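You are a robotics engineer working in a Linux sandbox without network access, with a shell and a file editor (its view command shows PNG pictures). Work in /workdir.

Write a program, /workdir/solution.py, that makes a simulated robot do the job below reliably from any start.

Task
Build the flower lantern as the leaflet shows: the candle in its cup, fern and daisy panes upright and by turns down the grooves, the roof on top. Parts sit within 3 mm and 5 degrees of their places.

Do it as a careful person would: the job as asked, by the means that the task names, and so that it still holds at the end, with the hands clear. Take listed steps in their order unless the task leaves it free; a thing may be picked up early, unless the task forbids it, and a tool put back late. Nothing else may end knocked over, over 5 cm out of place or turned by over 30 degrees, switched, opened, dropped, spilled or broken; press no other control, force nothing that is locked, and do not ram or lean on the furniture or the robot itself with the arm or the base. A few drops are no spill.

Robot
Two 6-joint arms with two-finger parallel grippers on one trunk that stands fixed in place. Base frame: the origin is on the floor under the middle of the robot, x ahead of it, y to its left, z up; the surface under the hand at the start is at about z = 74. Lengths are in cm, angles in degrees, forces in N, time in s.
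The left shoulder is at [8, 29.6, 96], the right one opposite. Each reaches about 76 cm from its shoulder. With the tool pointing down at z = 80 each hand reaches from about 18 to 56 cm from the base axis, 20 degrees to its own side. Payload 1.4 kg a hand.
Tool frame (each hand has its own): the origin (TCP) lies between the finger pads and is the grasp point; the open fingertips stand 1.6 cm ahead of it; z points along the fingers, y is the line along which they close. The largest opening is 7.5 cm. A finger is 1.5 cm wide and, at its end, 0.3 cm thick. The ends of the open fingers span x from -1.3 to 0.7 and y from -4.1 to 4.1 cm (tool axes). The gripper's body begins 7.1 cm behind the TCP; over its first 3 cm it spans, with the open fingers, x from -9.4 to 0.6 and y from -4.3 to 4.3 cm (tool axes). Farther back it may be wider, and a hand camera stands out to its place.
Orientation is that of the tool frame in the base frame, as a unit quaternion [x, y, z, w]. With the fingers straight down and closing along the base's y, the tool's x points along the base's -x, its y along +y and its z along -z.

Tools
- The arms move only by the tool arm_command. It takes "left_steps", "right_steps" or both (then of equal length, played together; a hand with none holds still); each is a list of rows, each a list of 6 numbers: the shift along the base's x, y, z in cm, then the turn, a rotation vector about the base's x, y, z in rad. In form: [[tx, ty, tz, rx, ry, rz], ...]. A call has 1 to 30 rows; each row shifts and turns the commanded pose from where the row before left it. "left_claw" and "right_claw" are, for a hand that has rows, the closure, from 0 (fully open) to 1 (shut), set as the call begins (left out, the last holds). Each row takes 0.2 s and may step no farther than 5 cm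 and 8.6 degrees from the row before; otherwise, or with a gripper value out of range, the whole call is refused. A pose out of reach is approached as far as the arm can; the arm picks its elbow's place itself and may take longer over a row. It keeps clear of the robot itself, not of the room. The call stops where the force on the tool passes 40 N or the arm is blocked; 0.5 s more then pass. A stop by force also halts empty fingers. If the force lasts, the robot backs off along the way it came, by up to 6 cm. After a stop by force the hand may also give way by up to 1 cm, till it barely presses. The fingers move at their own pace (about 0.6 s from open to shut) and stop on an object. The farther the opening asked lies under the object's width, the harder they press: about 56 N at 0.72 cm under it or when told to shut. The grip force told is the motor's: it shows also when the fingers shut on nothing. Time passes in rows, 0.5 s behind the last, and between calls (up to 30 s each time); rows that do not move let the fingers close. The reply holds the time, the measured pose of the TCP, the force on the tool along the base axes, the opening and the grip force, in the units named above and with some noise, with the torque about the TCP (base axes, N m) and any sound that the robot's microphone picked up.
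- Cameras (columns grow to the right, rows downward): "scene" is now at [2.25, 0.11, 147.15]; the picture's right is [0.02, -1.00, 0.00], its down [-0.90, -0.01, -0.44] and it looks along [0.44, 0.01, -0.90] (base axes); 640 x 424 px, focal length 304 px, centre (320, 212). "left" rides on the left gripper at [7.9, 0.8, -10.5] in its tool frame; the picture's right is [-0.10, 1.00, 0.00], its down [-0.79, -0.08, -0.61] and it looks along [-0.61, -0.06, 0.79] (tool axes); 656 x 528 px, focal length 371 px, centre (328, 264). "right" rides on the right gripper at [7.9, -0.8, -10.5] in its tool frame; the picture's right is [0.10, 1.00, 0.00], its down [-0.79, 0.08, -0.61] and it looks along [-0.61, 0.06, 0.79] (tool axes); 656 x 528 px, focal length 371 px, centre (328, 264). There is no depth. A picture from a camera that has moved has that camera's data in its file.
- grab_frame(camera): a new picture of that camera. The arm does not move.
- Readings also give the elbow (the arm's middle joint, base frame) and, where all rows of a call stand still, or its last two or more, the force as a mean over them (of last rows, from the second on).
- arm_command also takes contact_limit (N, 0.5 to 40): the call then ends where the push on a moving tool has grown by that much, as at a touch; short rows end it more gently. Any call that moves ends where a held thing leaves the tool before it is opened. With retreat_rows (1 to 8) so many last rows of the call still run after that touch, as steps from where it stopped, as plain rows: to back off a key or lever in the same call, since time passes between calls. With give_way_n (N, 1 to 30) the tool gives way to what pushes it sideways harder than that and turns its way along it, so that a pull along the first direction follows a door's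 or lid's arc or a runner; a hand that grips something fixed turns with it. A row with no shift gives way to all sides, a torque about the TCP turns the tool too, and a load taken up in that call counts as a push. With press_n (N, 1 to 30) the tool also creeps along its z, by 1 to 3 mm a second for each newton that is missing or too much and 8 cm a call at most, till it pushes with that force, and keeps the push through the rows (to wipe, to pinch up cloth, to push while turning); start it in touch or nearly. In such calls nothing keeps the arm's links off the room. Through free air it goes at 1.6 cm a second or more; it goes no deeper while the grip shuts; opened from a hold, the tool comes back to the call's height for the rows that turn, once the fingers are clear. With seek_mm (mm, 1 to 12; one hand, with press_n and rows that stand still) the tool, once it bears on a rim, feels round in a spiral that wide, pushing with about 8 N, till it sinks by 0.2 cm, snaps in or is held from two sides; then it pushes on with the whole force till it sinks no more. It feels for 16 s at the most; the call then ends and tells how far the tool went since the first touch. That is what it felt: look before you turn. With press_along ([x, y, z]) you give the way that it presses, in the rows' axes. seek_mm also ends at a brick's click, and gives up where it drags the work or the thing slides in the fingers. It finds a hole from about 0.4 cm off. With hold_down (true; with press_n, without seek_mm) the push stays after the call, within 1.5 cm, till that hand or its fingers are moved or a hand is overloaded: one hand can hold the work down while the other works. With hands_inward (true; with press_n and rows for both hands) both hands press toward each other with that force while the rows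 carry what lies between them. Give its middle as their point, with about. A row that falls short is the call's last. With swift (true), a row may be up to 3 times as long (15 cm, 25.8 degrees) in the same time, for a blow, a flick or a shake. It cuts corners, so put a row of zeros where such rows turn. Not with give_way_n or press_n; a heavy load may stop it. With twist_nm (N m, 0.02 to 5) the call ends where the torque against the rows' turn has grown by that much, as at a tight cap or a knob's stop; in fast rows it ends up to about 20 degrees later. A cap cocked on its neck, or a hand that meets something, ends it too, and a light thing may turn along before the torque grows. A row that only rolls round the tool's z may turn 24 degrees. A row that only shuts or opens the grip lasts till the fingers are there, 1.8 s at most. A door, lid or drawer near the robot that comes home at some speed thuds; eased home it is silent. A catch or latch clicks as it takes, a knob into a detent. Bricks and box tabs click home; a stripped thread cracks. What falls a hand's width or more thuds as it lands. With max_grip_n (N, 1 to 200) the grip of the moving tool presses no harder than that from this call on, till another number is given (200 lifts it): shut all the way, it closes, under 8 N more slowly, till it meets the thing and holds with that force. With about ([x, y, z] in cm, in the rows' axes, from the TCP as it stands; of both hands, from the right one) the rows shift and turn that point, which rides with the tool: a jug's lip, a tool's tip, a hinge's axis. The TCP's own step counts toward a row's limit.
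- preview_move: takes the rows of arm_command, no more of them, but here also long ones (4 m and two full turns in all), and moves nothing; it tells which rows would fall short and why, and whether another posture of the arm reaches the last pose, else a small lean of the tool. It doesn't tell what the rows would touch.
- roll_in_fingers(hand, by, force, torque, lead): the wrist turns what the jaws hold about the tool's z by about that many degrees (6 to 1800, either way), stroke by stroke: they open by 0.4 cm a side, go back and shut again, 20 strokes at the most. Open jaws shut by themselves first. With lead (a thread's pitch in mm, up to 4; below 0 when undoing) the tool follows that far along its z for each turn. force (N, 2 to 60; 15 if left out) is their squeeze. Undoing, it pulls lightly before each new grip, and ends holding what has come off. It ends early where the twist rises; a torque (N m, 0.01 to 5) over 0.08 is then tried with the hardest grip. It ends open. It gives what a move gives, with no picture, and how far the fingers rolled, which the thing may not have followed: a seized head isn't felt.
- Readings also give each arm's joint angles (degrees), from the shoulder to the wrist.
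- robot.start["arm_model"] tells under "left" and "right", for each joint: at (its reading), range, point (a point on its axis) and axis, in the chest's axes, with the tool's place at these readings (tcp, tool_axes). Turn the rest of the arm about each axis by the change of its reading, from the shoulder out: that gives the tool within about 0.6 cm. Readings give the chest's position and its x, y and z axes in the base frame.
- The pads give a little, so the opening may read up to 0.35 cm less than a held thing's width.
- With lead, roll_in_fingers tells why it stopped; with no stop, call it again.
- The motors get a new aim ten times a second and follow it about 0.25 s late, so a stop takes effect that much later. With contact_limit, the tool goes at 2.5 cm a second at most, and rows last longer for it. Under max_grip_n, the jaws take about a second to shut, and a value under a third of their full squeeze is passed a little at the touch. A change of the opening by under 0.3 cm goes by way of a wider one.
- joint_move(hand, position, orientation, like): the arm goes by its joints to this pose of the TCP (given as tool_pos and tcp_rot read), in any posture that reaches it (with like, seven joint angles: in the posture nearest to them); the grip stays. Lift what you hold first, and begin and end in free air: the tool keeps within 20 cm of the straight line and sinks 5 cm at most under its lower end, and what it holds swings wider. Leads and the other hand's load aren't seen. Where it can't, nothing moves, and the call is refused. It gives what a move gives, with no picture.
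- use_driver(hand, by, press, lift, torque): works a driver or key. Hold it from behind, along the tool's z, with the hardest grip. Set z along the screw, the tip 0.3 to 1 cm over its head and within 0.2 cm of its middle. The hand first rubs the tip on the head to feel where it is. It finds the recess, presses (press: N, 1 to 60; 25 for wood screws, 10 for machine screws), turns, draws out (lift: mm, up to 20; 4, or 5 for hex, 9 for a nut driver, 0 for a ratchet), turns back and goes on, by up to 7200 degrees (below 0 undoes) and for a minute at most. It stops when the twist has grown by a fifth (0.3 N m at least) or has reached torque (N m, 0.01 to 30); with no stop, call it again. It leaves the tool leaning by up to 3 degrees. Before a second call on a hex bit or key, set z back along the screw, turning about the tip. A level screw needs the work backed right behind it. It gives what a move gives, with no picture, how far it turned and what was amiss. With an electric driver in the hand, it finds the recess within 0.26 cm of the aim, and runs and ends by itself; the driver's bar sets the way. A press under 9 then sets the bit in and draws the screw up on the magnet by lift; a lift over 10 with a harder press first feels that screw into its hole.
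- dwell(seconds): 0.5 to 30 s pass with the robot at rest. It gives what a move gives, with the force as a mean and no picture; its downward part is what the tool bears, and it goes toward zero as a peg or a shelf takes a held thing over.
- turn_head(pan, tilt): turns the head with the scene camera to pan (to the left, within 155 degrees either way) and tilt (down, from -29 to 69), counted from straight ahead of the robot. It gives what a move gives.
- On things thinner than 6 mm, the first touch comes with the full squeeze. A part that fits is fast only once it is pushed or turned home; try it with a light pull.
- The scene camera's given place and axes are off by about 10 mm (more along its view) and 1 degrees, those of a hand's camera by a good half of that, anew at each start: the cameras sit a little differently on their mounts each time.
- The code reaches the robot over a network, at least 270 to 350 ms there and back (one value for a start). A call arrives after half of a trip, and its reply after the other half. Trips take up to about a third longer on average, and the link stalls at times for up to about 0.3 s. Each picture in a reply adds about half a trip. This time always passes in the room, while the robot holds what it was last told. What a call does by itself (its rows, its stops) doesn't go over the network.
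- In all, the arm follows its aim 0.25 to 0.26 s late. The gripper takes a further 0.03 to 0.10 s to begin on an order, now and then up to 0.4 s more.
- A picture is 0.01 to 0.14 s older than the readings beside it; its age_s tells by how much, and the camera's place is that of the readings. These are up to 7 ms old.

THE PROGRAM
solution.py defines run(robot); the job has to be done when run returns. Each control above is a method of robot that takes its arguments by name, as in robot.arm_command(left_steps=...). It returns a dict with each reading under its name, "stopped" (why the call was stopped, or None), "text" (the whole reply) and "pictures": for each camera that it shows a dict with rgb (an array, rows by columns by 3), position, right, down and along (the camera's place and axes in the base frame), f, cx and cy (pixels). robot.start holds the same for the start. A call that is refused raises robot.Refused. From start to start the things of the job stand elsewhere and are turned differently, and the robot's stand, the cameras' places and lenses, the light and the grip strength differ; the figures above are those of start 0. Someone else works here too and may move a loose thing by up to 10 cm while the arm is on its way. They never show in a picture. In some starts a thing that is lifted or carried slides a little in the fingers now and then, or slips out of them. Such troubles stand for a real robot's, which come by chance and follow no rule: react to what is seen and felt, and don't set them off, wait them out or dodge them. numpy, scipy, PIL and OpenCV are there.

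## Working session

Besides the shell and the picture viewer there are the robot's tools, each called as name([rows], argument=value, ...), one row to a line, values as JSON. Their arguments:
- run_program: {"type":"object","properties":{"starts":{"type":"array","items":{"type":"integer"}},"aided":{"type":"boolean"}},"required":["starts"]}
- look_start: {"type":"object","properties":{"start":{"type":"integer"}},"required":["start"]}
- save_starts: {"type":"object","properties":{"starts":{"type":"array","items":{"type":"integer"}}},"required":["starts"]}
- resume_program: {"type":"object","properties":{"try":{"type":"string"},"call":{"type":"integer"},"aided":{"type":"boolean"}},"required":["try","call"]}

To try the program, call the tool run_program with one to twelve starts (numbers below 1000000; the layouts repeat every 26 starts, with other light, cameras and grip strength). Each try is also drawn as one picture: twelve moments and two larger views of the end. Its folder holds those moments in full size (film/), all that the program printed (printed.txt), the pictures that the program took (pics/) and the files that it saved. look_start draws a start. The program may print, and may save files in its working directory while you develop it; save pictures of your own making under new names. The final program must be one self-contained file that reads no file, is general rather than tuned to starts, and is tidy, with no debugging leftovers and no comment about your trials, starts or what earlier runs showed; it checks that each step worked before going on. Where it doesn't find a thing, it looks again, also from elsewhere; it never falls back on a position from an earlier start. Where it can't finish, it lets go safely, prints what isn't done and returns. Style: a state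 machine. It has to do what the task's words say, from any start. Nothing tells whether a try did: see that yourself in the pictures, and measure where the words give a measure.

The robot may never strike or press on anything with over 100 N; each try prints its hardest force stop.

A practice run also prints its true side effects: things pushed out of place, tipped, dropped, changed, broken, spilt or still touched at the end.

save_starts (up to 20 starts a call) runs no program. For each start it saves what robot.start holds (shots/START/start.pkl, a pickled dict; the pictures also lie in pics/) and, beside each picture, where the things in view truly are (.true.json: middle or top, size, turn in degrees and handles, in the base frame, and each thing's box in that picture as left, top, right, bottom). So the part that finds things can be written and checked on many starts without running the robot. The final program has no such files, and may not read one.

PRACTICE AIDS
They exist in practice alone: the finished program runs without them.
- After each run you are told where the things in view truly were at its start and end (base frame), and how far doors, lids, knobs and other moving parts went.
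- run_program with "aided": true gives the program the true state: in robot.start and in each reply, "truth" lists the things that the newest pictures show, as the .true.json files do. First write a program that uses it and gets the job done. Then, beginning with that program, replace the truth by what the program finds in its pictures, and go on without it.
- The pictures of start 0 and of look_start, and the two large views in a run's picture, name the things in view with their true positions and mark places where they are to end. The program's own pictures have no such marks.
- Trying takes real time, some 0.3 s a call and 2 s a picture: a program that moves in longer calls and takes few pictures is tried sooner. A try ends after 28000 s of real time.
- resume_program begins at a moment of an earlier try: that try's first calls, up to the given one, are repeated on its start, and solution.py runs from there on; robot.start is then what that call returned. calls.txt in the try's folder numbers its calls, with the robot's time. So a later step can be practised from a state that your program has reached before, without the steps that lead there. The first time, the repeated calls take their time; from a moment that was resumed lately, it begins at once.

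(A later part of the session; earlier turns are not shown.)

```bash
cd /workdir/dev; python3 sumry.py 031_ | cut -c1-160
```

```text
031_start156 t718 real1227 S cl23:...L rl15:...L rl25:...L rl5:...L rl10:...L rl5:...L rr25:...w...w...L rr10:...L
      82:slide pane s0.74 x-1.4 z-2.6 r0.6
      248:slide pane s0.65 x1.2 z0.4 r-0.8
      288:slide pane s0.56 x-0.4 z1.6 r-0.1
      309:slide pane s0.59 x-0.1 z0.1 r-0.0
      323:slide pane s0.59 x0.2 z-0.5 r0.3
      363:slide roof s0.62 x-0.1 z0.2 r-0.1
031_start165 t665 real1084 S cl23:...L bl15:T rl5:...L rl20:...L rl10:...L rr20:...L rl5:...L rl5:...L rr10:...L
      1:WAKE pane stand [40.0, 17.6, 75.2] y-84.0 t0
      221:slide pane s0.77 x-2.9 z-2.2 r1.0
031_start167 t707 real1185 S cl23:...L rl5:...w...L rl10:...L rl5:...L rl10:...w...L rl5:...L rl5:...L rl10:...L
      110:slide pane s0.72 x0.6 z-2.2 r0.5
      146:slide pane s0.60 x0.5 z-0.6 r0.0
      279:slide pane s0.70 x1.5 z-3.8 r-0.2
031_start170 t876 real1412 S cr23:S cr15:PT cr23:...L rr10:...L rl10:...w...L rl10:...L rr5:...L rr10:...w...L rr5:...L rr10:...L
      37:APPROACH battery candle [21.5, -30.8, 77.2] y44.0 t0
      40:The candle is not where it was.
031_start173 t602 real974 S cl23:...L bl15:T rl5:...L rl15:...L rl5:...L rl5:...L rl5:...L rl20:...L rr10:...L
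      69:SET_DOWN stop the force on the tool changed 
      91:slide pane s0.80 x1.3 z-5.4 r-0.2
      248:slide pane s0.83 x0.8 z-4.1 r-0.3
031_start176 t804 real1301 S cr23:...L br15:T br15:T rl5:...w...L br15:T rl25:...L rl10:...L rl10:...L rl5:...L rl25:...L rr10:...L
```

```bash
cd /workdir && ls && wc -l src/* && cat dev/build.py && cat src/p1_geometry.py src/p2_shapes.py
```

```text
dev
pics
runs
shots
solution.py
src
start0
  144 src/p1_geometry.py
  252 src/p2_shapes.py
  244 src/p3_vision.py
  284 src/p4_arm.py
  184 src/p5_scene.py
  242 src/p6_plan.py
  442 src/p7_job.py
 1792 total
import glob,sys
parts=sorted(glob.glob('/workdir/src/p*.py'))
src=''.join(open(p).read() for p in parts)
open('/workdir/dev/lib.py','w').write(src)
if 'final' in sys.argv: open('/workdir/solution.py','w').write(src.rstrip()+'\n')
"""Builds the flower lantern: the candle, three fern panes, three daisy panes, the roof.

The hand cameras find the parts by fitting their shapes to the edges in a picture. Every
fit also refines the joint offsets of the arm that carries the camera. Lengths are in cm,
angles in degrees; a pose is a 4 x 4 matrix and a twist is [shift, rotation vector in rad].
"""
import itertools
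import math
from dataclasses import dataclass, replace
from functools import cache, cached_property, reduce

import cv2
import numpy as np
from scipy.spatial.transform import Rotation

cv2.setNumThreads(1)


# ------------------------------------------------------------------------------- poses

def frame(rotation, place):
    pose = np.eye(4)
    pose[:3, :3], pose[:3, 3] = rotation, place
    return pose


def shift(x=0.0, y=0.0, z=0.0):
    pose = np.eye(4)
    pose[:3, 3] = x, y, z
    return pose


def turn(axis, degrees):
    i, j = {"x": (1, 2), "y": (2, 0), "z": (0, 1)}[axis]
    c, s = math.cos(math.radians(degrees)), math.sin(math.radians(degrees))
    pose = np.eye(4)
    pose[i, i], pose[i, j], pose[j, i], pose[j, j] = c, -s, s, c
    return pose


def inverse(pose):
    return frame(pose[:3, :3].T, -pose[:3, :3].T @ pose[:3, 3])


def carry(pose, points):
    return np.asarray(points, float) @ pose[:3, :3].T + pose[:3, 3]


def from_twist(twist):
    return frame(cv2.Rodrigues(np.array(twist[3:], float))[0], twist[:3])


def to_twist(pose):
    return np.r_[pose[:3, 3], Rotation.from_matrix(pose[:3, :3]).as_rotvec()]


def row_between(start, goal):
    """The shift, and the turn about the base's axes, that lead from one pose to another."""
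    return np.r_[goal[:3, 3] - start[:3, 3], to_twist(goal @ inverse(start))[3:]]


def after_row(pose, row):
    return frame(from_twist(row)[:3, :3] @ pose[:3, :3], pose[:3, 3] + row[:3])


def near(pose, other, within, degrees):
    row = row_between(pose, other)
    return np.linalg.norm(row[:3]) < within and np.linalg.norm(row[3:]) < math.radians(degrees)


def blend(start, goal, share):
    return start @ from_twist(share * to_twist(inverse(start) @ goal))


def spread(shifts, angles):
    """Covariance of a twist with these standard deviations, in cm and degrees."""
    return np.diag(np.r_[np.ones(3) * shifts, np.radians(np.ones(3) * angles)] ** 2 + 1e-10)


def seen_from(pose, covariance):
    """The covariance of a twist about the frame at this pose, in the frame around it."""
    rotation = pose[:3, :3]
    lever = np.cross(pose[:3, 3], rotation.T).T
    adjoint = np.block([[rotation, lever], [np.zeros((3, 3)), rotation]])
    return adjoint @ covariance @ adjoint.T


def heading_of(vector):
    return math.degrees(math.atan2(vector[1], vector[0]))


def lean_of(pose):
    return math.degrees(math.acos(np.clip(pose[2, 2], -1, 1)))


def wrap(degrees, period=360.0):
    return (degrees + period / 2) % period - period / 2


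def tool_at(place, heading, tilt):
    """A tool whose fingers lean by tilt toward the heading, with its camera behind them."""
    return shift(*place) @ turn("z", heading) @ turn("y", 180 - tilt)


# -------------------------------------------------------------------------- kinematics

SIDE = {"left": 1.0, "right": -1.0}
SHOULDER = {hand: np.array([6, 30 * side, 96]) for hand, side in SIDE.items()}
LOWEST = np.array([-148.0, -88, 29, -88, 2, -118])
HIGHEST = np.array([173.0, 118, 175, 88, 178, 118])
UPPER_ARM, FOREARM = 26.4, math.hypot(24.5, 6.0)
FOREARM_KINK = math.degrees(math.atan2(6.0, 24.5))


def forward(hand, q):
    side = SIDE[hand]
    return (shift(*SHOULDER[hand]) @ turn("z", -side * q[0]) @ shift(x=2) @ turn("y", q[1])
            @ shift(z=UPPER_ARM) @ turn("y", q[2] - 90) @ shift(24.5, 0, 6) @ turn("y", q[3] - 90)
            @ shift(z=-7.4) @ turn("x", side * (q[4] - 90)) @ turn("z", side * q[5])
            @ shift(-4.4, 0, -16.62) @ turn("y", 180))


def joints_for(hand, tool):
    """The joint angles for a tool pose; beyond the arm's length the elbow comes out straight."""
    side = SIDE[hand]
    wrist = carry(tool, [-4.4, 0, -16.62]) - SHOULDER[hand]
    azimuth = heading_of(wrist)
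    x, _, z = (turn("z", -azimuth) @ tool)[:3, :3].T
    pitch, sideways = math.atan2(-z[0], -z[2]), math.asin(np.clip(z[1], -1, 1))
    out = math.hypot(wrist[0], wrist[1]) + 7.4 * math.sin(pitch) - 2
    up = wrist[2] + 7.4 * math.cos(pitch)
    span = math.hypot(out, up)

    def corner(a, b, opposite):
        return math.degrees(math.acos(max(-1, min(1, (a * a + b * b - opposite ** 2) / (2 * a * b)))))

    shoulder = math.degrees(math.atan2(out, up)) - corner(UPPER_ARM, span, FOREARM)
    elbow = 180 - corner(UPPER_ARM, FOREARM, span) + FOREARM_KINK
    unrolled = np.array([-math.cos(pitch), 0, math.sin(pitch)])
    roll = math.degrees(math.atan2(x @ np.cross(z, unrolled), x @ unrolled))
    return np.array([-side * azimuth, shoulder, elbow, 180 + math.degrees(pitch) - shoulder - elbow,
                     90 + side * math.degrees(sideways), -side * roll])


# ------------------------------------------------------------------------------ shapes

TABLE_HEIGHT = 74.0
PLATE, POST_TOP, POST_CIRCLE, POST_RADIUS = 1.4, 11.3, 6.625, 0.936
PANE_WIDTH, PANE_THICKNESS, PANE_HEIGHT = 5.6, 0.4, 10.0
CANDLE_RADIUS, CANDLE_HEIGHT = 1.9, 4.5
KNOB_RADIUS, ROOF_SEAT = 1.25, 10.6
POCKET_DEPTH = 1.8
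TABLE, DARK, BROWN, GOLD, PINE, FERN, DAISY, COPPER, WAX, EITHER_PANE = range(10)
UP = np.array([0, 0, 1.0])

# A pane's frame has its origin in the middle of its foot, x along its width and z up.
GROOVES = [turn("z", 60 * k - 60) @ shift(0, POST_CIRCLE * math.sqrt(0.75), PLATE) for k in range(6)]
POCKETS = [shift(x, y, 0.6) for y in (-6.2, 0, 6.2) for x in (-4, 4)]
HALF_TURNS = [turn("z", 0), turn("z", 180)]
SIXTH_TURNS = [turn("z", 60 * k) for k in range(6)]


def ring(corners, radius, z):
    angles = 2 * np.pi * np.arange(corners) / corners
    return np.c_[radius * np.cos(angles), radius * np.sin(angles), np.full(corners, z)]


def rectangle(low, high, z):
    return np.array([[low[0], low[1], z], [high[0], low[1], z], [high[0], high[1], z], [low[0], high[1], z]])


class Shape:
    """Points on a thing's edges, coloured points on its faces, and the solids that hide them."""

    def __init__(self):
        self.edges = np.zeros((0, 4, 3))      # point, step to the next, the two faces' normals
        self.sharp = np.zeros(0, bool)        # shows also where it is not an outline
        self.patches = np.zeros((0, 2, 3))    # point, normal
        self.colours = np.zeros(0, int)
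        self.solids = []                      # convex bodies as planes [normal, -offset]

    def edge(self, a, b, first, second, spacing=0.7, sharp=True):
        a, b = np.array(a, float), np.array(b, float)
        count = max(1, round(np.linalg.norm(b - a) / spacing))
        step = (b - a) / count
        rows = [[a + (k + 0.5) * step, step, first, second] for k in range(count)]
        self.edges = np.concatenate([self.edges, rows])
        self.sharp = np.r_[self.sharp, [sharp] * count]

    def paint(self, points, normal, colour):
        self.patches = np.concatenate([self.patches, [[point, normal] for point in points]])
        self.colours = np.r_[self.colours, [colour] * len(points)]

    def block(self, low, high, colour=None, spacing=0.7, smooth=False, rims="low high"):
        """A convex body between two level polygons."""
        after = np.roll(low, -1, 0)
        normals = np.cross(after - low, high - low)
        normals /= np.linalg.norm(normals, axis=1)[:, None]
        for i, normal in enumerate(normals):
            j = (i + 1) % len(low)
            self.edge(low[i], high[i], normal, normals[i - 1], spacing, not smooth)
            if "low" in rims:
                self.edge(low[i], low[j], normal, -UP, spacing)
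            if "high" in rims:
                self.edge(high[i], high[j], normal, UP, spacing)
            if colour is not None:
                self.paint(self.grid(low[i], low[j], high[i], high[j]), normal, colour)
        walls = np.c_[normals, -(normals * low).sum(1)]
        self.solids.append(np.vstack([walls, [0, 0, 1, -high[0, 2]], [0, 0, -1, low[0, 2]]]))

    @staticmethod
    def grid(a, b, c, d, spacing=2.0):
        across, along = (max(1, round(np.linalg.norm(side) / spacing)) for side in (b - a, c - a))
        return [(a + (b - a) * u) * (1 - v) + (c + (d - c) * u) * v
                for u in (np.arange(across) + 0.5) / across for v in (np.arange(along) + 0.5) / along]

    def surround(self, radius):
        """Adds the bare table around a thing that stands on it."""
        self.paint(ring(18, radius, 0), UP, TABLE)
        return self

    def add(self, other, pose=np.eye(4), edges=True):
        def placed(rows):
            rows = rows @ pose[:3, :3].T
            rows[:, 0] += pose[:3, 3]
            return rows

        if edges:
            self.edges, self.sharp = np.concatenate([self.edges, placed(other.edges)]), np.r_[self.sharp, other.sharp]
        self.patches = np.concatenate([self.patches, placed(other.patches)])
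        self.colours = np.r_[self.colours, other.colours]
        return self.hide_behind(other, pose)

    def hide_behind(self, other, pose):
        back = inverse(pose)
        self.solids += [planes @ back for planes in other.solids]
        return self


@cache
def post_shape():
    post, top = Shape(), ring(12, POST_RADIUS, POST_TOP)
    post.block(ring(12, POST_RADIUS, PLATE), top, BROWN, smooth=True, rims="")
    post.paint([[0.2, 0, POST_TOP]], UP, BROWN)
    for i in (0, 1, 2, 5, 6, 9, 10, 11):
        post.edge(top[i], top[(i + 1) % 12], UP, turn("z", 30 * i + 15)[:3, 0], 0.25)
    for angle in (120, 240):
        groove = turn("z", angle)
        corners = carry(groove, rectangle([0.398, -0.267], [0.864, 0.267], POST_TOP))
        for i in (0, 2, 3):
            post.edge(corners[i], corners[(i + 1) % 4], UP, UP, 0.25)
        for lip in corners[1:3]:
            post.edge(lip, [*lip[:2], PLATE], groove[:3, 0], groove[:3, 0], 1.0)
    return post


@cache
def base_shape():
    base = Shape()
    base.block(ring(6, 8.3, 0), ring(6, 8.3, PLATE), spacing=0.5)
    base.paint([*ring(6, 1.0, PLATE), *ring(12, 3.6, PLATE), *ring(18, 5.2, PLATE)], UP, DARK)
    base.paint(ring(24, 2.21, 2.2), UP, GOLD)
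    for radius in (2.03, 2.39):
        rim = ring(24, radius, 2.2)
        for a, b in zip(rim, np.roll(rim, -1, 0)):
            base.edge(a, b, UP, UP)
    for k in range(6):
        base.add(post_shape(), turn("z", 60 * k) @ shift(x=POST_CIRCLE))
    return base


@cache
def pane_shape(kind=None, slack=0.0):
    """A pane; with slack, the room that it may take up as it leans in its pocket."""
    pane, half = Shape(), np.array([PANE_WIDTH, PANE_THICKNESS]) / 2
    wide = half + [0, slack]
    pane.block(rectangle(-half, half, 0), rectangle(-wide, wide, PANE_HEIGHT), spacing=0.35)
    if kind is not None:
        for side in (-1, 1):
            y = side * wide[1]
            pane.paint([[x, y, z] for x in (-1.8, 0, 1.8) for z in (2.5, 4.5, 6.5, 8.5)], [0, side, 0], kind)
    return pane


@cache
def held_pane_shape():
    """A pane as its own hand's camera sees it, edge on. The lines across it tell if it has slid."""
    pane, x, y = Shape().add(pane_shape()), PANE_WIDTH / 2, PANE_THICKNESS / 4
    lines = [(-x, 0, [-1, 0, 0]), *((along, PANE_HEIGHT, UP) for along in (-x, 0.44 - x, x - 0.44, x))]
    for along, z, normal in 4 * lines:
        pane.edge([along, -y, z], [along, y, z], normal, normal, y)
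    return pane


@cache
def rack_shape():
    rack = Shape()

    def box(low, high, bottom, top):
        rack.block(rectangle(low, high, bottom), rectangle(low, high, top), spacing=0.9, smooth=True)

    box([-7.6, -7.4], [7.6, 7.4], 0, 0.55)
    for row in (-6.2, 0, 6.2):
        for near in (row - 1.08, row + 0.3):
            box([-7.6, near], [7.6, near + 0.78], 0.55, 2.38)
            rack.paint([[x, near + 0.4, 2.38] for x in range(-6, 7, 2)], UP, PINE)
        for start, end in ((-7.6, -6.96), (-1.05, 1.05), (6.96, 7.6)):
            box([start, row - 0.3], [end, row + 0.3], 0.55, 2.38)
    rack.paint([[x, y, 0.55] for x in range(-6, 7, 2) for y in (-4, -2.2, 2.2, 4)], UP, PINE)
    return rack


@cache
def candle_shape():
    candle = Shape()
    candle.block(ring(24, CANDLE_RADIUS, 0.1), ring(24, CANDLE_RADIUS, CANDLE_HEIGHT), WAX, 0.4, smooth=True)
    candle.paint(ring(12, 1.3, CANDLE_HEIGHT), UP, WAX)
    return candle


@cache
def roof_shape():
    roof, eaves = Shape(), ring(6, 8.33, 1.3)
    roof.block(ring(6, 8.33, 0), eaves, spacing=0.5, rims="low")
    roof.block(eaves, ring(6, 2.31, 2.8), COPPER, smooth=True, rims="")
    roof.solids[1] = np.vstack([roof.solids[1], roof.solids[0][:6]])     # nothing of the slope lies beyond the eaves
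    for k in range(6):
        outward = turn("z", 60 * k + 30)[:3, 0]
        roof.edge(eaves[k], eaves[(k + 1) % 6], outward, 0.28 * outward + 0.96 * UP, 0.5)
    roof.block(ring(24, KNOB_RADIUS, 3.83), ring(24, KNOB_RADIUS, 5.3), GOLD, 0.4, smooth=True)
    roof.paint(ring(8, 0.6, 5.3), UP, GOLD)
    return roof


@cache
def body_shape():
    """The robot's own platform, its mast and its shoulders."""
    body = Shape()
    body.block(rectangle([-30, -45], [16.5, 45], 81), rectangle([-30, -45], [16.5, 45], 87.3), spacing=99)
    for x, y, radius, top in ((0, 0, 9, 150), (7, 30, 5.5, 101), (7, -30, 5.5, 101)):
        body.block(ring(8, radius, 87) + [x, y, 0], ring(8, radius, top) + [x, y, 0], spacing=99)
    return body


def backdrop(distance, heading):
    """The room behind the face of the leaflets, whose foot is this far off; with 1 cm to spare."""
    face = turn("z", heading) @ shift(distance - 1, 0, TABLE_HEIGHT) @ turn("y", 25)
    return -inverse(face)[:1]


@cache
def finger_shape(hand, opening):
    """The outlines of both fingers as the hand's camera sees them, in the tool frame."""
    fingers, facing = Shape(), [1, 0, -1]
    for side in (-1, 1):
        root = 2.39 if side == SIDE[hand] else 2.55
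        lines = [[(0.6, 0.32, 1.3), (0.587, 0.708, -0.8), 0.2],
                 [(0.582, 0.94, -1.5), (0.561, 2.185, -4.4), 0.2],
                 [(0.557, root, -5.1), (0.55, root + 0.01, -5.9), 0.12],
                 [(0.603, 0.04, 1.567), (0.603, 0.2, 1.567), 0.05],
                 [(-1.415, -0.015, 0.6), (-4.5, 0.19, -2.8), 0.25]]
        if side != SIDE[hand]:
            lines.append([(0.55, 0.3, -6.046), (0.55, 2.2, -6.046), 0.2])
        for a, b, spacing in lines:
            a, b = ([x, side * (opening / 2 + y), z] for x, y, z in (a, b))
            fingers.edge(a, b, facing, facing, spacing)
    return fingers


def finger_pieces(opening):
    """Corners of convex pieces that together cover the fingers and their rail."""
    sections = [(1.6, -0.8, 0.33), (0.6, -1.45, 0.46), (-1.0, -2.9, 0.76), (-4.8, -6.4, 2.45), (-6.2, -9.4, 2.6)]
    pieces = [[[x, side * (opening / 2 + y), z] for z, back, thick in pair for x in (back, 0.62) for y in (0, thick)]
              for side in (-1, 1) for pair in zip(sections, sections[1:])]
    return pieces + [[[x, y, z] for x in (-4.5, 0.62) for y in (-6.4, 6.4) for z in (-6.0, -10.0)]]


@cache
def hand_points(opening):
    """Points on the outside of the fingers, the gripper's body and the camera."""
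    boxes = [((-9.4, 0.6), (-5.0, 5.0), (-12.0, -6.0)), ((6.0, 11.0), (-3.0, 3.0), (-14.0, -9.0))]
    pieces = finger_pieces(opening)[:-1] + [[[x, y, z] for x in a for y in b for z in c] for a, b, c in boxes]
    points = [[x + y / 8, y, -6.0] for x in np.arange(-8.8, 0.1, 1.1) for y in np.arange(-4.4, 4.5, 1.1)]
    for corners in np.array(pieces):
        for i, j in ((i, i | bit) for i in range(8) for bit in (1, 2, 4) if not i & bit):
            points += list(np.linspace(corners[i], corners[j], 2 + int(np.linalg.norm(corners[i] - corners[j]) / 0.8)))
    return np.unique(np.round(points, 2), axis=0)


def clearance(points, solids):
    """About how far the points stay off the solids."""
    planes = np.vstack(solids)
    starts = np.cumsum([0] + [len(solid) for solid in solids[:-1]])
    return np.maximum.reduceat(points @ planes[:, :3].T + planes[:, 3], starts, axis=1).min()
```

```bash
cd /workdir && cat src/p3_vision.py
```

```text
# ------------------------------------------------------------------------------ vision

RANDOM = np.random.default_rng(0)

# Ranges of log red/blue, of log green over both, and of log brightness, with the table as the gauge.
TABLE_TRAITS = (-0.34, 0.03, 0.0)
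COLOURS = {
    TABLE: [(-0.55, -0.15), (-0.02, 0.08), (-0.9, 0.4)],
    DARK: [(-0.07, 0.13), (-0.03, 0.03), (-1.1, -0.15)],
    BROWN: [(0.15, 0.9), (-0.06, 0.025), (-1.9, -0.35)],
    GOLD: [(0.6, 2.4), (0.13, 0.5), (-1.3, 0.4)],
    PINE: [(0.3, 0.78), (0.015, 0.11), (-0.6, 0.45)],
    FERN: [(0.05, 0.55), (0.125, 0.45), (-1.7, 0.3)],
    DAISY: [(0.1, 0.75), (-0.45, -0.075), (-1.4, 0.3)],
    COPPER: [(0.25, 0.92), (-0.035, 0.06), (-0.55, 0.3)],
    WAX: [(-0.01, 0.27), (0.005, 0.06), (-0.4, 0.9)],
}


def hidden(eye, points, solids):
    """Which of the points lie behind one of the solids."""
    if not solids or not len(points):
        return np.zeros(len(points), bool)
    planes = np.vstack(solids)
    starts = np.cumsum([0] + [len(solid) for solid in solids[:-1]])
    rate = (points - eye) @ planes[:, :3].T + 1e-12
    along = -(planes[:, :3] @ eye + planes[:, 3] + 0.04) / rate
    enters = np.maximum.reduceat(np.where(rate < 0, along, 0), starts, axis=1)
    leaves = np.minimum.reduceat(np.where(rate > 0, along, 1), starts, axis=1)
    return (np.maximum(enters, 0) < np.minimum(leaves, 1)).any(1)


def balanced(colours):
    """Weights for coloured points that give a colour with few points a fair say."""
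    weights = np.bincount(colours)[colours] ** -0.5
    return weights / weights.sum()


class Fit:
    """A shape's pose in the camera frame, and how well the picture bears it out."""

    def __init__(self, pose, information=np.zeros((6, 6)), support=0.0, count=0, tint=0.0):
        self.pose, self.information = pose, information
        self.support, self.count, self.tint = support, count, tint


class View:
    """One picture of a hand's camera."""

    def __init__(self, picture, mount):
        self.mount = mount
        self.rgb = np.ascontiguousarray(picture["rgb"], np.uint8)
        self.image = cv2.GaussianBlur(self.rgb.astype(np.float32), (0, 0), 0.6)
        self.focal, self.centre = picture["f"], np.array([picture["cx"], picture["cy"]]) - 0.5
        self.size = np.array(self.rgb.shape[1::-1])
        self.covered = np.zeros(self.rgb.shape[:2], np.uint8)

    def project(self, points):
        return self.focal * points[..., :2] / np.maximum(points[..., 2:], 0.5) + self.centre

    def cover(self, pieces):
        """Marks what these convex pieces of the hand hide."""
        for corners in pieces:
            outline = cv2.convexHull(self.project(carry(inverse(self.mount), corners)).round().astype(np.int32))
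            cv2.fillConvexPoly(self.covered, outline, 1)
            cv2.polylines(self.covered, [outline], True, 1, 7)

    def shows(self, points):
        pixels = self.project(points)
        inside = (points[:, 2] > 2) & (pixels > 3).all(1) & (pixels < self.size - 4).all(1)
        columns, rows = pixels[inside].astype(int).T
        x, y, z = carry(self.mount, points[inside]).T
        before_fingers, between_fingers = x > 0.9, (abs(y) < 0.14) & (abs(z) < 3)
        inside[inside] = before_fingers | between_fingers | (self.covered[rows, columns] == 0)
        return inside

    def visible_edges(self, shape, pose):
        """Edge points in sight, in the shape's frame, and their normals in the picture."""
        eye, (points, steps, first, second) = inverse(pose)[:3, 3], shape.edges.transpose(1, 0, 2)
        a, b = (((eye - points) * normal).sum(1) > 0 for normal in (first, second))
        keep = ((a != b) | (shape.sharp & a & b)) & self.shows(carry(pose, points))
        keep[keep] = ~hidden(eye, points[keep], shape.solids)
        points, steps = points[keep], steps[keep]
        run = self.project(carry(pose, points + steps / 2)) - self.project(carry(pose, points - steps / 2))
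        length = np.linalg.norm(run, axis=1)
        keep = length > 0.8
        return points[keep], run[keep][:, ::-1] * [1, -1] / length[keep, None]

    def visible_patches(self, shape, pose, anywhere=False):
        eye, (points, normals) = inverse(pose)[:3, 3], shape.patches.transpose(1, 0, 2)
        rays = (eye - points) / np.linalg.norm(eye - points, axis=1)[:, None]
        keep = ((rays * normals).sum(1) > 0.15) & (anywhere or self.shows(carry(pose, points)))
        keep[keep] = ~hidden(eye, points[keep], shape.solids)
        return points[keep], shape.colours[keep]

    def nearest_edges(self, pixels, normals, window):
        """How far along each normal the best edge lies, and a weight for it from 0 to 1."""
        reach = math.ceil(2.5 * window) + 1
        steps = np.arange(-reach, reach + 0.1, 0.5)
        profile = 0
        for aside in (-1, 0, 1):
            line = (pixels + aside * normals[:, ::-1] * [1, -1])[:, None] + steps[:, None] * normals[:, None]
            profile += cv2.remap(self.image, line.astype(np.float32), None, cv2.INTER_CUBIC,
                                 borderMode=cv2.BORDER_REPLICATE)
        slope = np.linalg.norm(profile[:, 2:] - profile[:, :-2], axis=2) / 3
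        before, here, after = slope[:, :-2], slope[:, 1:-1], slope[:, 2:]
        peak = (here > before) & (here >= after)
        offsets = steps[2:-2] + peak * 0.25 * (before - after) / np.minimum(before - 2 * here + after, -1e-6)
        weights = peak * here ** 2 / (here ** 2 + 100) * np.exp(-0.5 * (offsets / window) ** 2)
        best = np.arange(len(pixels)), weights.argmax(1)
        return offsets[best], weights[best]

    def sensitivity(self, pose, points, normals):
        """How many pixels each point moves along its normal for a twist of the shape."""
        placed = carry(pose, points)
        slant = (normals * placed[:, :2]).sum(1) / placed[:, 2]
        pull = (np.c_[normals, -slant] * self.focal / placed[:, 2:]) @ pose[:3, :3]
        return np.c_[pull, np.cross(points, pull)]

    def refine(self, shape, prior, covariance, start=None, windows=(3, 3, 2, 2, 1.5, 1, 1, 0.8, 0.8)):
        """Pulls the shape onto the edges near it."""
        pose, belief = prior if start is None else start, np.linalg.inv(covariance)
        for window in windows:
            points, normals = self.visible_edges(shape, pose)
            if len(points) < 8:
                return Fit(prior)
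            offsets, weights = self.nearest_edges(self.project(carry(pose, points)), normals, window)
            slopes = self.sensitivity(pose, points, normals)
            weighted = slopes.T * weights / window ** 2
            information = weighted @ slopes
            astray = to_twist(inverse(prior) @ pose)
            pose = pose @ from_twist(np.linalg.solve(information + belief, weighted @ offsets - belief @ astray))
        return Fit(pose, information, weights.mean(), len(points), self.tint(shape, pose))

    @cached_property
    def edge_distances(self):
        """For eight directions, each pixel's distance from an edge whose normal points that way."""
        dx, dy = (cv2.Sobel(self.image, cv2.CV_32F, *order) for order in ((1, 0), (0, 1)))
        strongest = (dx * dx + dy * dy).argmax(2)[..., None]
        dx, dy = (np.take_along_axis(d, strongest, 2)[..., 0] for d in (dx, dy))
        edges = (cv2.Canny(dx.astype(np.int16), dy.astype(np.int16), 30, 60, L2gradient=True) > 0) & (self.covered == 0)
        angles = np.degrees(np.arctan2(dy, dx))
        return np.array([cv2.distanceTransform(np.uint8(~(edges & (abs(wrap(angles - 22.5 * k, 180)) < 20))),
                                               cv2.DIST_L2, 3).clip(0, 999) for k in range(8)], np.float16)

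    @cached_property
    def colour_maps(self):
        """For each colour, how well each pixel matches it, from 0 to 1."""
        red, green, blue = np.log(cv2.GaussianBlur(self.image, (0, 0), 1.0) + 12).transpose(2, 0, 1)
        traits = np.array([red - blue, green - (red + blue) / 2, (red + green + blue) / 3])
        glare = self.image > 243
        table = (blue - red > 0.12) & (blue > 4.2) & ~glare[..., 2] & (self.covered == 0)
        cast = np.median(traits[:, table], axis=1) - TABLE_TRAITS if table.sum() > 5000 else np.array([0, 0, 5.0])
        traits -= cast.astype(np.float32)[:, None, None]
        maps = [np.exp(-0.5 * sum(((trait - trait.clip(*limits)) / softness) ** 2
                                  for trait, softness, limits in zip(traits, (0.05, 0.015, 0.12), ranges)).clip(0, 30))
                for ranges in COLOURS.values()]
        maps = np.array(maps + [np.maximum(maps[FERN], maps[DAISY])], np.float16)
        for colour, channel in ((PINE, 0), (COPPER, 0), (GOLD, 0), (WAX, 1), (TABLE, 2)):
            maps[colour][glare[..., channel] & ((blue - red > 0.1) == (colour == TABLE))] = 0.8
        maps[:, self.covered > 0] = 0.3
        return maps

    def tint(self, shape, pose):
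        """How well the picture's colours bear out the shape's; 0 where none of it is in sight."""
        patches, colours = self.visible_patches(shape, pose)
        if not (colours != TABLE).any():
            return 0.0
        values = self.look_up(self.colour_maps, colours, pose, np.zeros((1, 6)), patches, 0)
        return float(values[0] @ balanced(colours))

    def colours_at(self, points):
        """How well each colour matches at these points of the camera frame, a row for each colour."""
        columns, rows = self.project(points).round().astype(int).T
        return self.colour_maps[:, rows, columns].astype(float)

    def look_up(self, maps, layers, pose, twists, points, outside):
        """Values of the maps under the points, a row for each twist of the pose."""
        rotations = Rotation.from_rotvec(twists[:, 3:]).as_matrix().transpose(0, 2, 1)
        pixels = self.project(carry(pose, points @ rotations + twists[:, None, :3])) + 0.5
        inside = np.clip(pixels, 0, self.size - 1).astype(int)
        values = maps[layers, inside[..., 1], inside[..., 0]].astype(float)
        return np.where((abs(pixels - inside) < 2).all(2), values, outside)

    def align(self, shape, prior, covariance, rounds=14, tries=160):
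        """A random search for the pose, for when the prior is too vague to refine."""
        root, belief = np.linalg.cholesky(covariance), np.linalg.inv(covariance)
        mean, scatter = np.zeros(6), root
        for _ in range(rounds):
            pose = prior @ from_twist(mean)
            points, normals = self.visible_edges(shape, pose)
            if len(points) < 8:
                break
            chosen = RANDOM.permutation(len(points))[:160]
            points, normals = points[chosen], normals[chosen]
            blur = np.median(np.linalg.norm(self.sensitivity(pose, points, normals) @ scatter, axis=1))
            twists = mean + RANDOM.standard_normal((tries, 6)) @ scatter.T
            layers = np.round(np.arctan2(normals[:, 1], normals[:, 0]) * 8 / np.pi).astype(int) % 8
            distances = self.look_up(self.edge_distances, layers, prior, twists, points, 99)
            scores = (1 / (1 + (distances / max(1.2, 0.3 * blur)) ** 2)).mean(1)
            patches, colours = self.visible_patches(shape, pose)
            if len(patches):
                scores += self.look_up(self.colour_maps, colours, prior, twists, patches, 0.3) @ balanced(colours)
            scores -= 0.004 * (twists @ belief * twists).sum(1)
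            best = twists[np.argsort(-scores)[:tries // 8]]
            moved = best - mean
            mean = best.mean(0)
            scatter = np.linalg.cholesky(0.75 * moved.T @ moved / len(best) + 0.25 * scatter @ scatter.T)
        return prior @ from_twist(mean)

    def locate(self, shape, prior, covariance, tries=2):
        """The best fit near the prior."""
        points, normals = self.visible_edges(shape, prior)
        fits = [self.refine(shape, prior, covariance)]
        if len(points):
            blur = np.linalg.norm(self.sensitivity(prior, points, normals) @ np.linalg.cholesky(covariance), axis=1)
            for attempt in range(tries):
                if fits[-1].support < 0.78 or (attempt == 0 and np.median(blur) > 6):
                    fits.append(self.refine(shape, prior, covariance, self.align(shape, prior, covariance)))
        return max(fits, key=lambda fit: fit.support + 0.5 * fit.tint)

    def candidates(self, shape, table, yaws, count):
        """Places on the table, as (x, y, yaw), where the colours best fit the shape."""
        nudges = np.array([[x, y, 0] for x in np.arange(-4.5, 4.6, 1.5) for y in np.arange(-4.5, 4.6, 1.5)])
        found = []
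        for x in np.arange(16, 72, 10.5):
            for y in np.arange(-52.5, 53, 10.5):
                middle = carry(table, [x, y, 3])
                if not 5 < middle[2] < 62 or (abs(self.project(middle) - self.centre) > self.centre + 70).any():
                    continue
                for yaw in yaws:
                    pose = table @ shift(x, y) @ turn("z", yaw)
                    patches, colours = self.visible_patches(shape, pose, anywhere=True)
                    twists = np.c_[carry(turn("z", -yaw), nudges), 0 * nudges]
                    scores = self.look_up(self.colour_maps, colours, pose, twists, patches, 0.25) @ balanced(colours)
                    found.append((scores.max(), *(nudges[scores.argmax(), :2] + [x, y]), yaw))
        best = []
        for _, x, y, yaw in sorted(found, reverse=True):
            if len(best) < count and all(math.hypot(x - a, y - b) > 4 or abs(wrap(yaw - c, 12 * len(yaws))) > 15
                                         for a, b, c in best):
                best.append((x, y, yaw))
        return best
```

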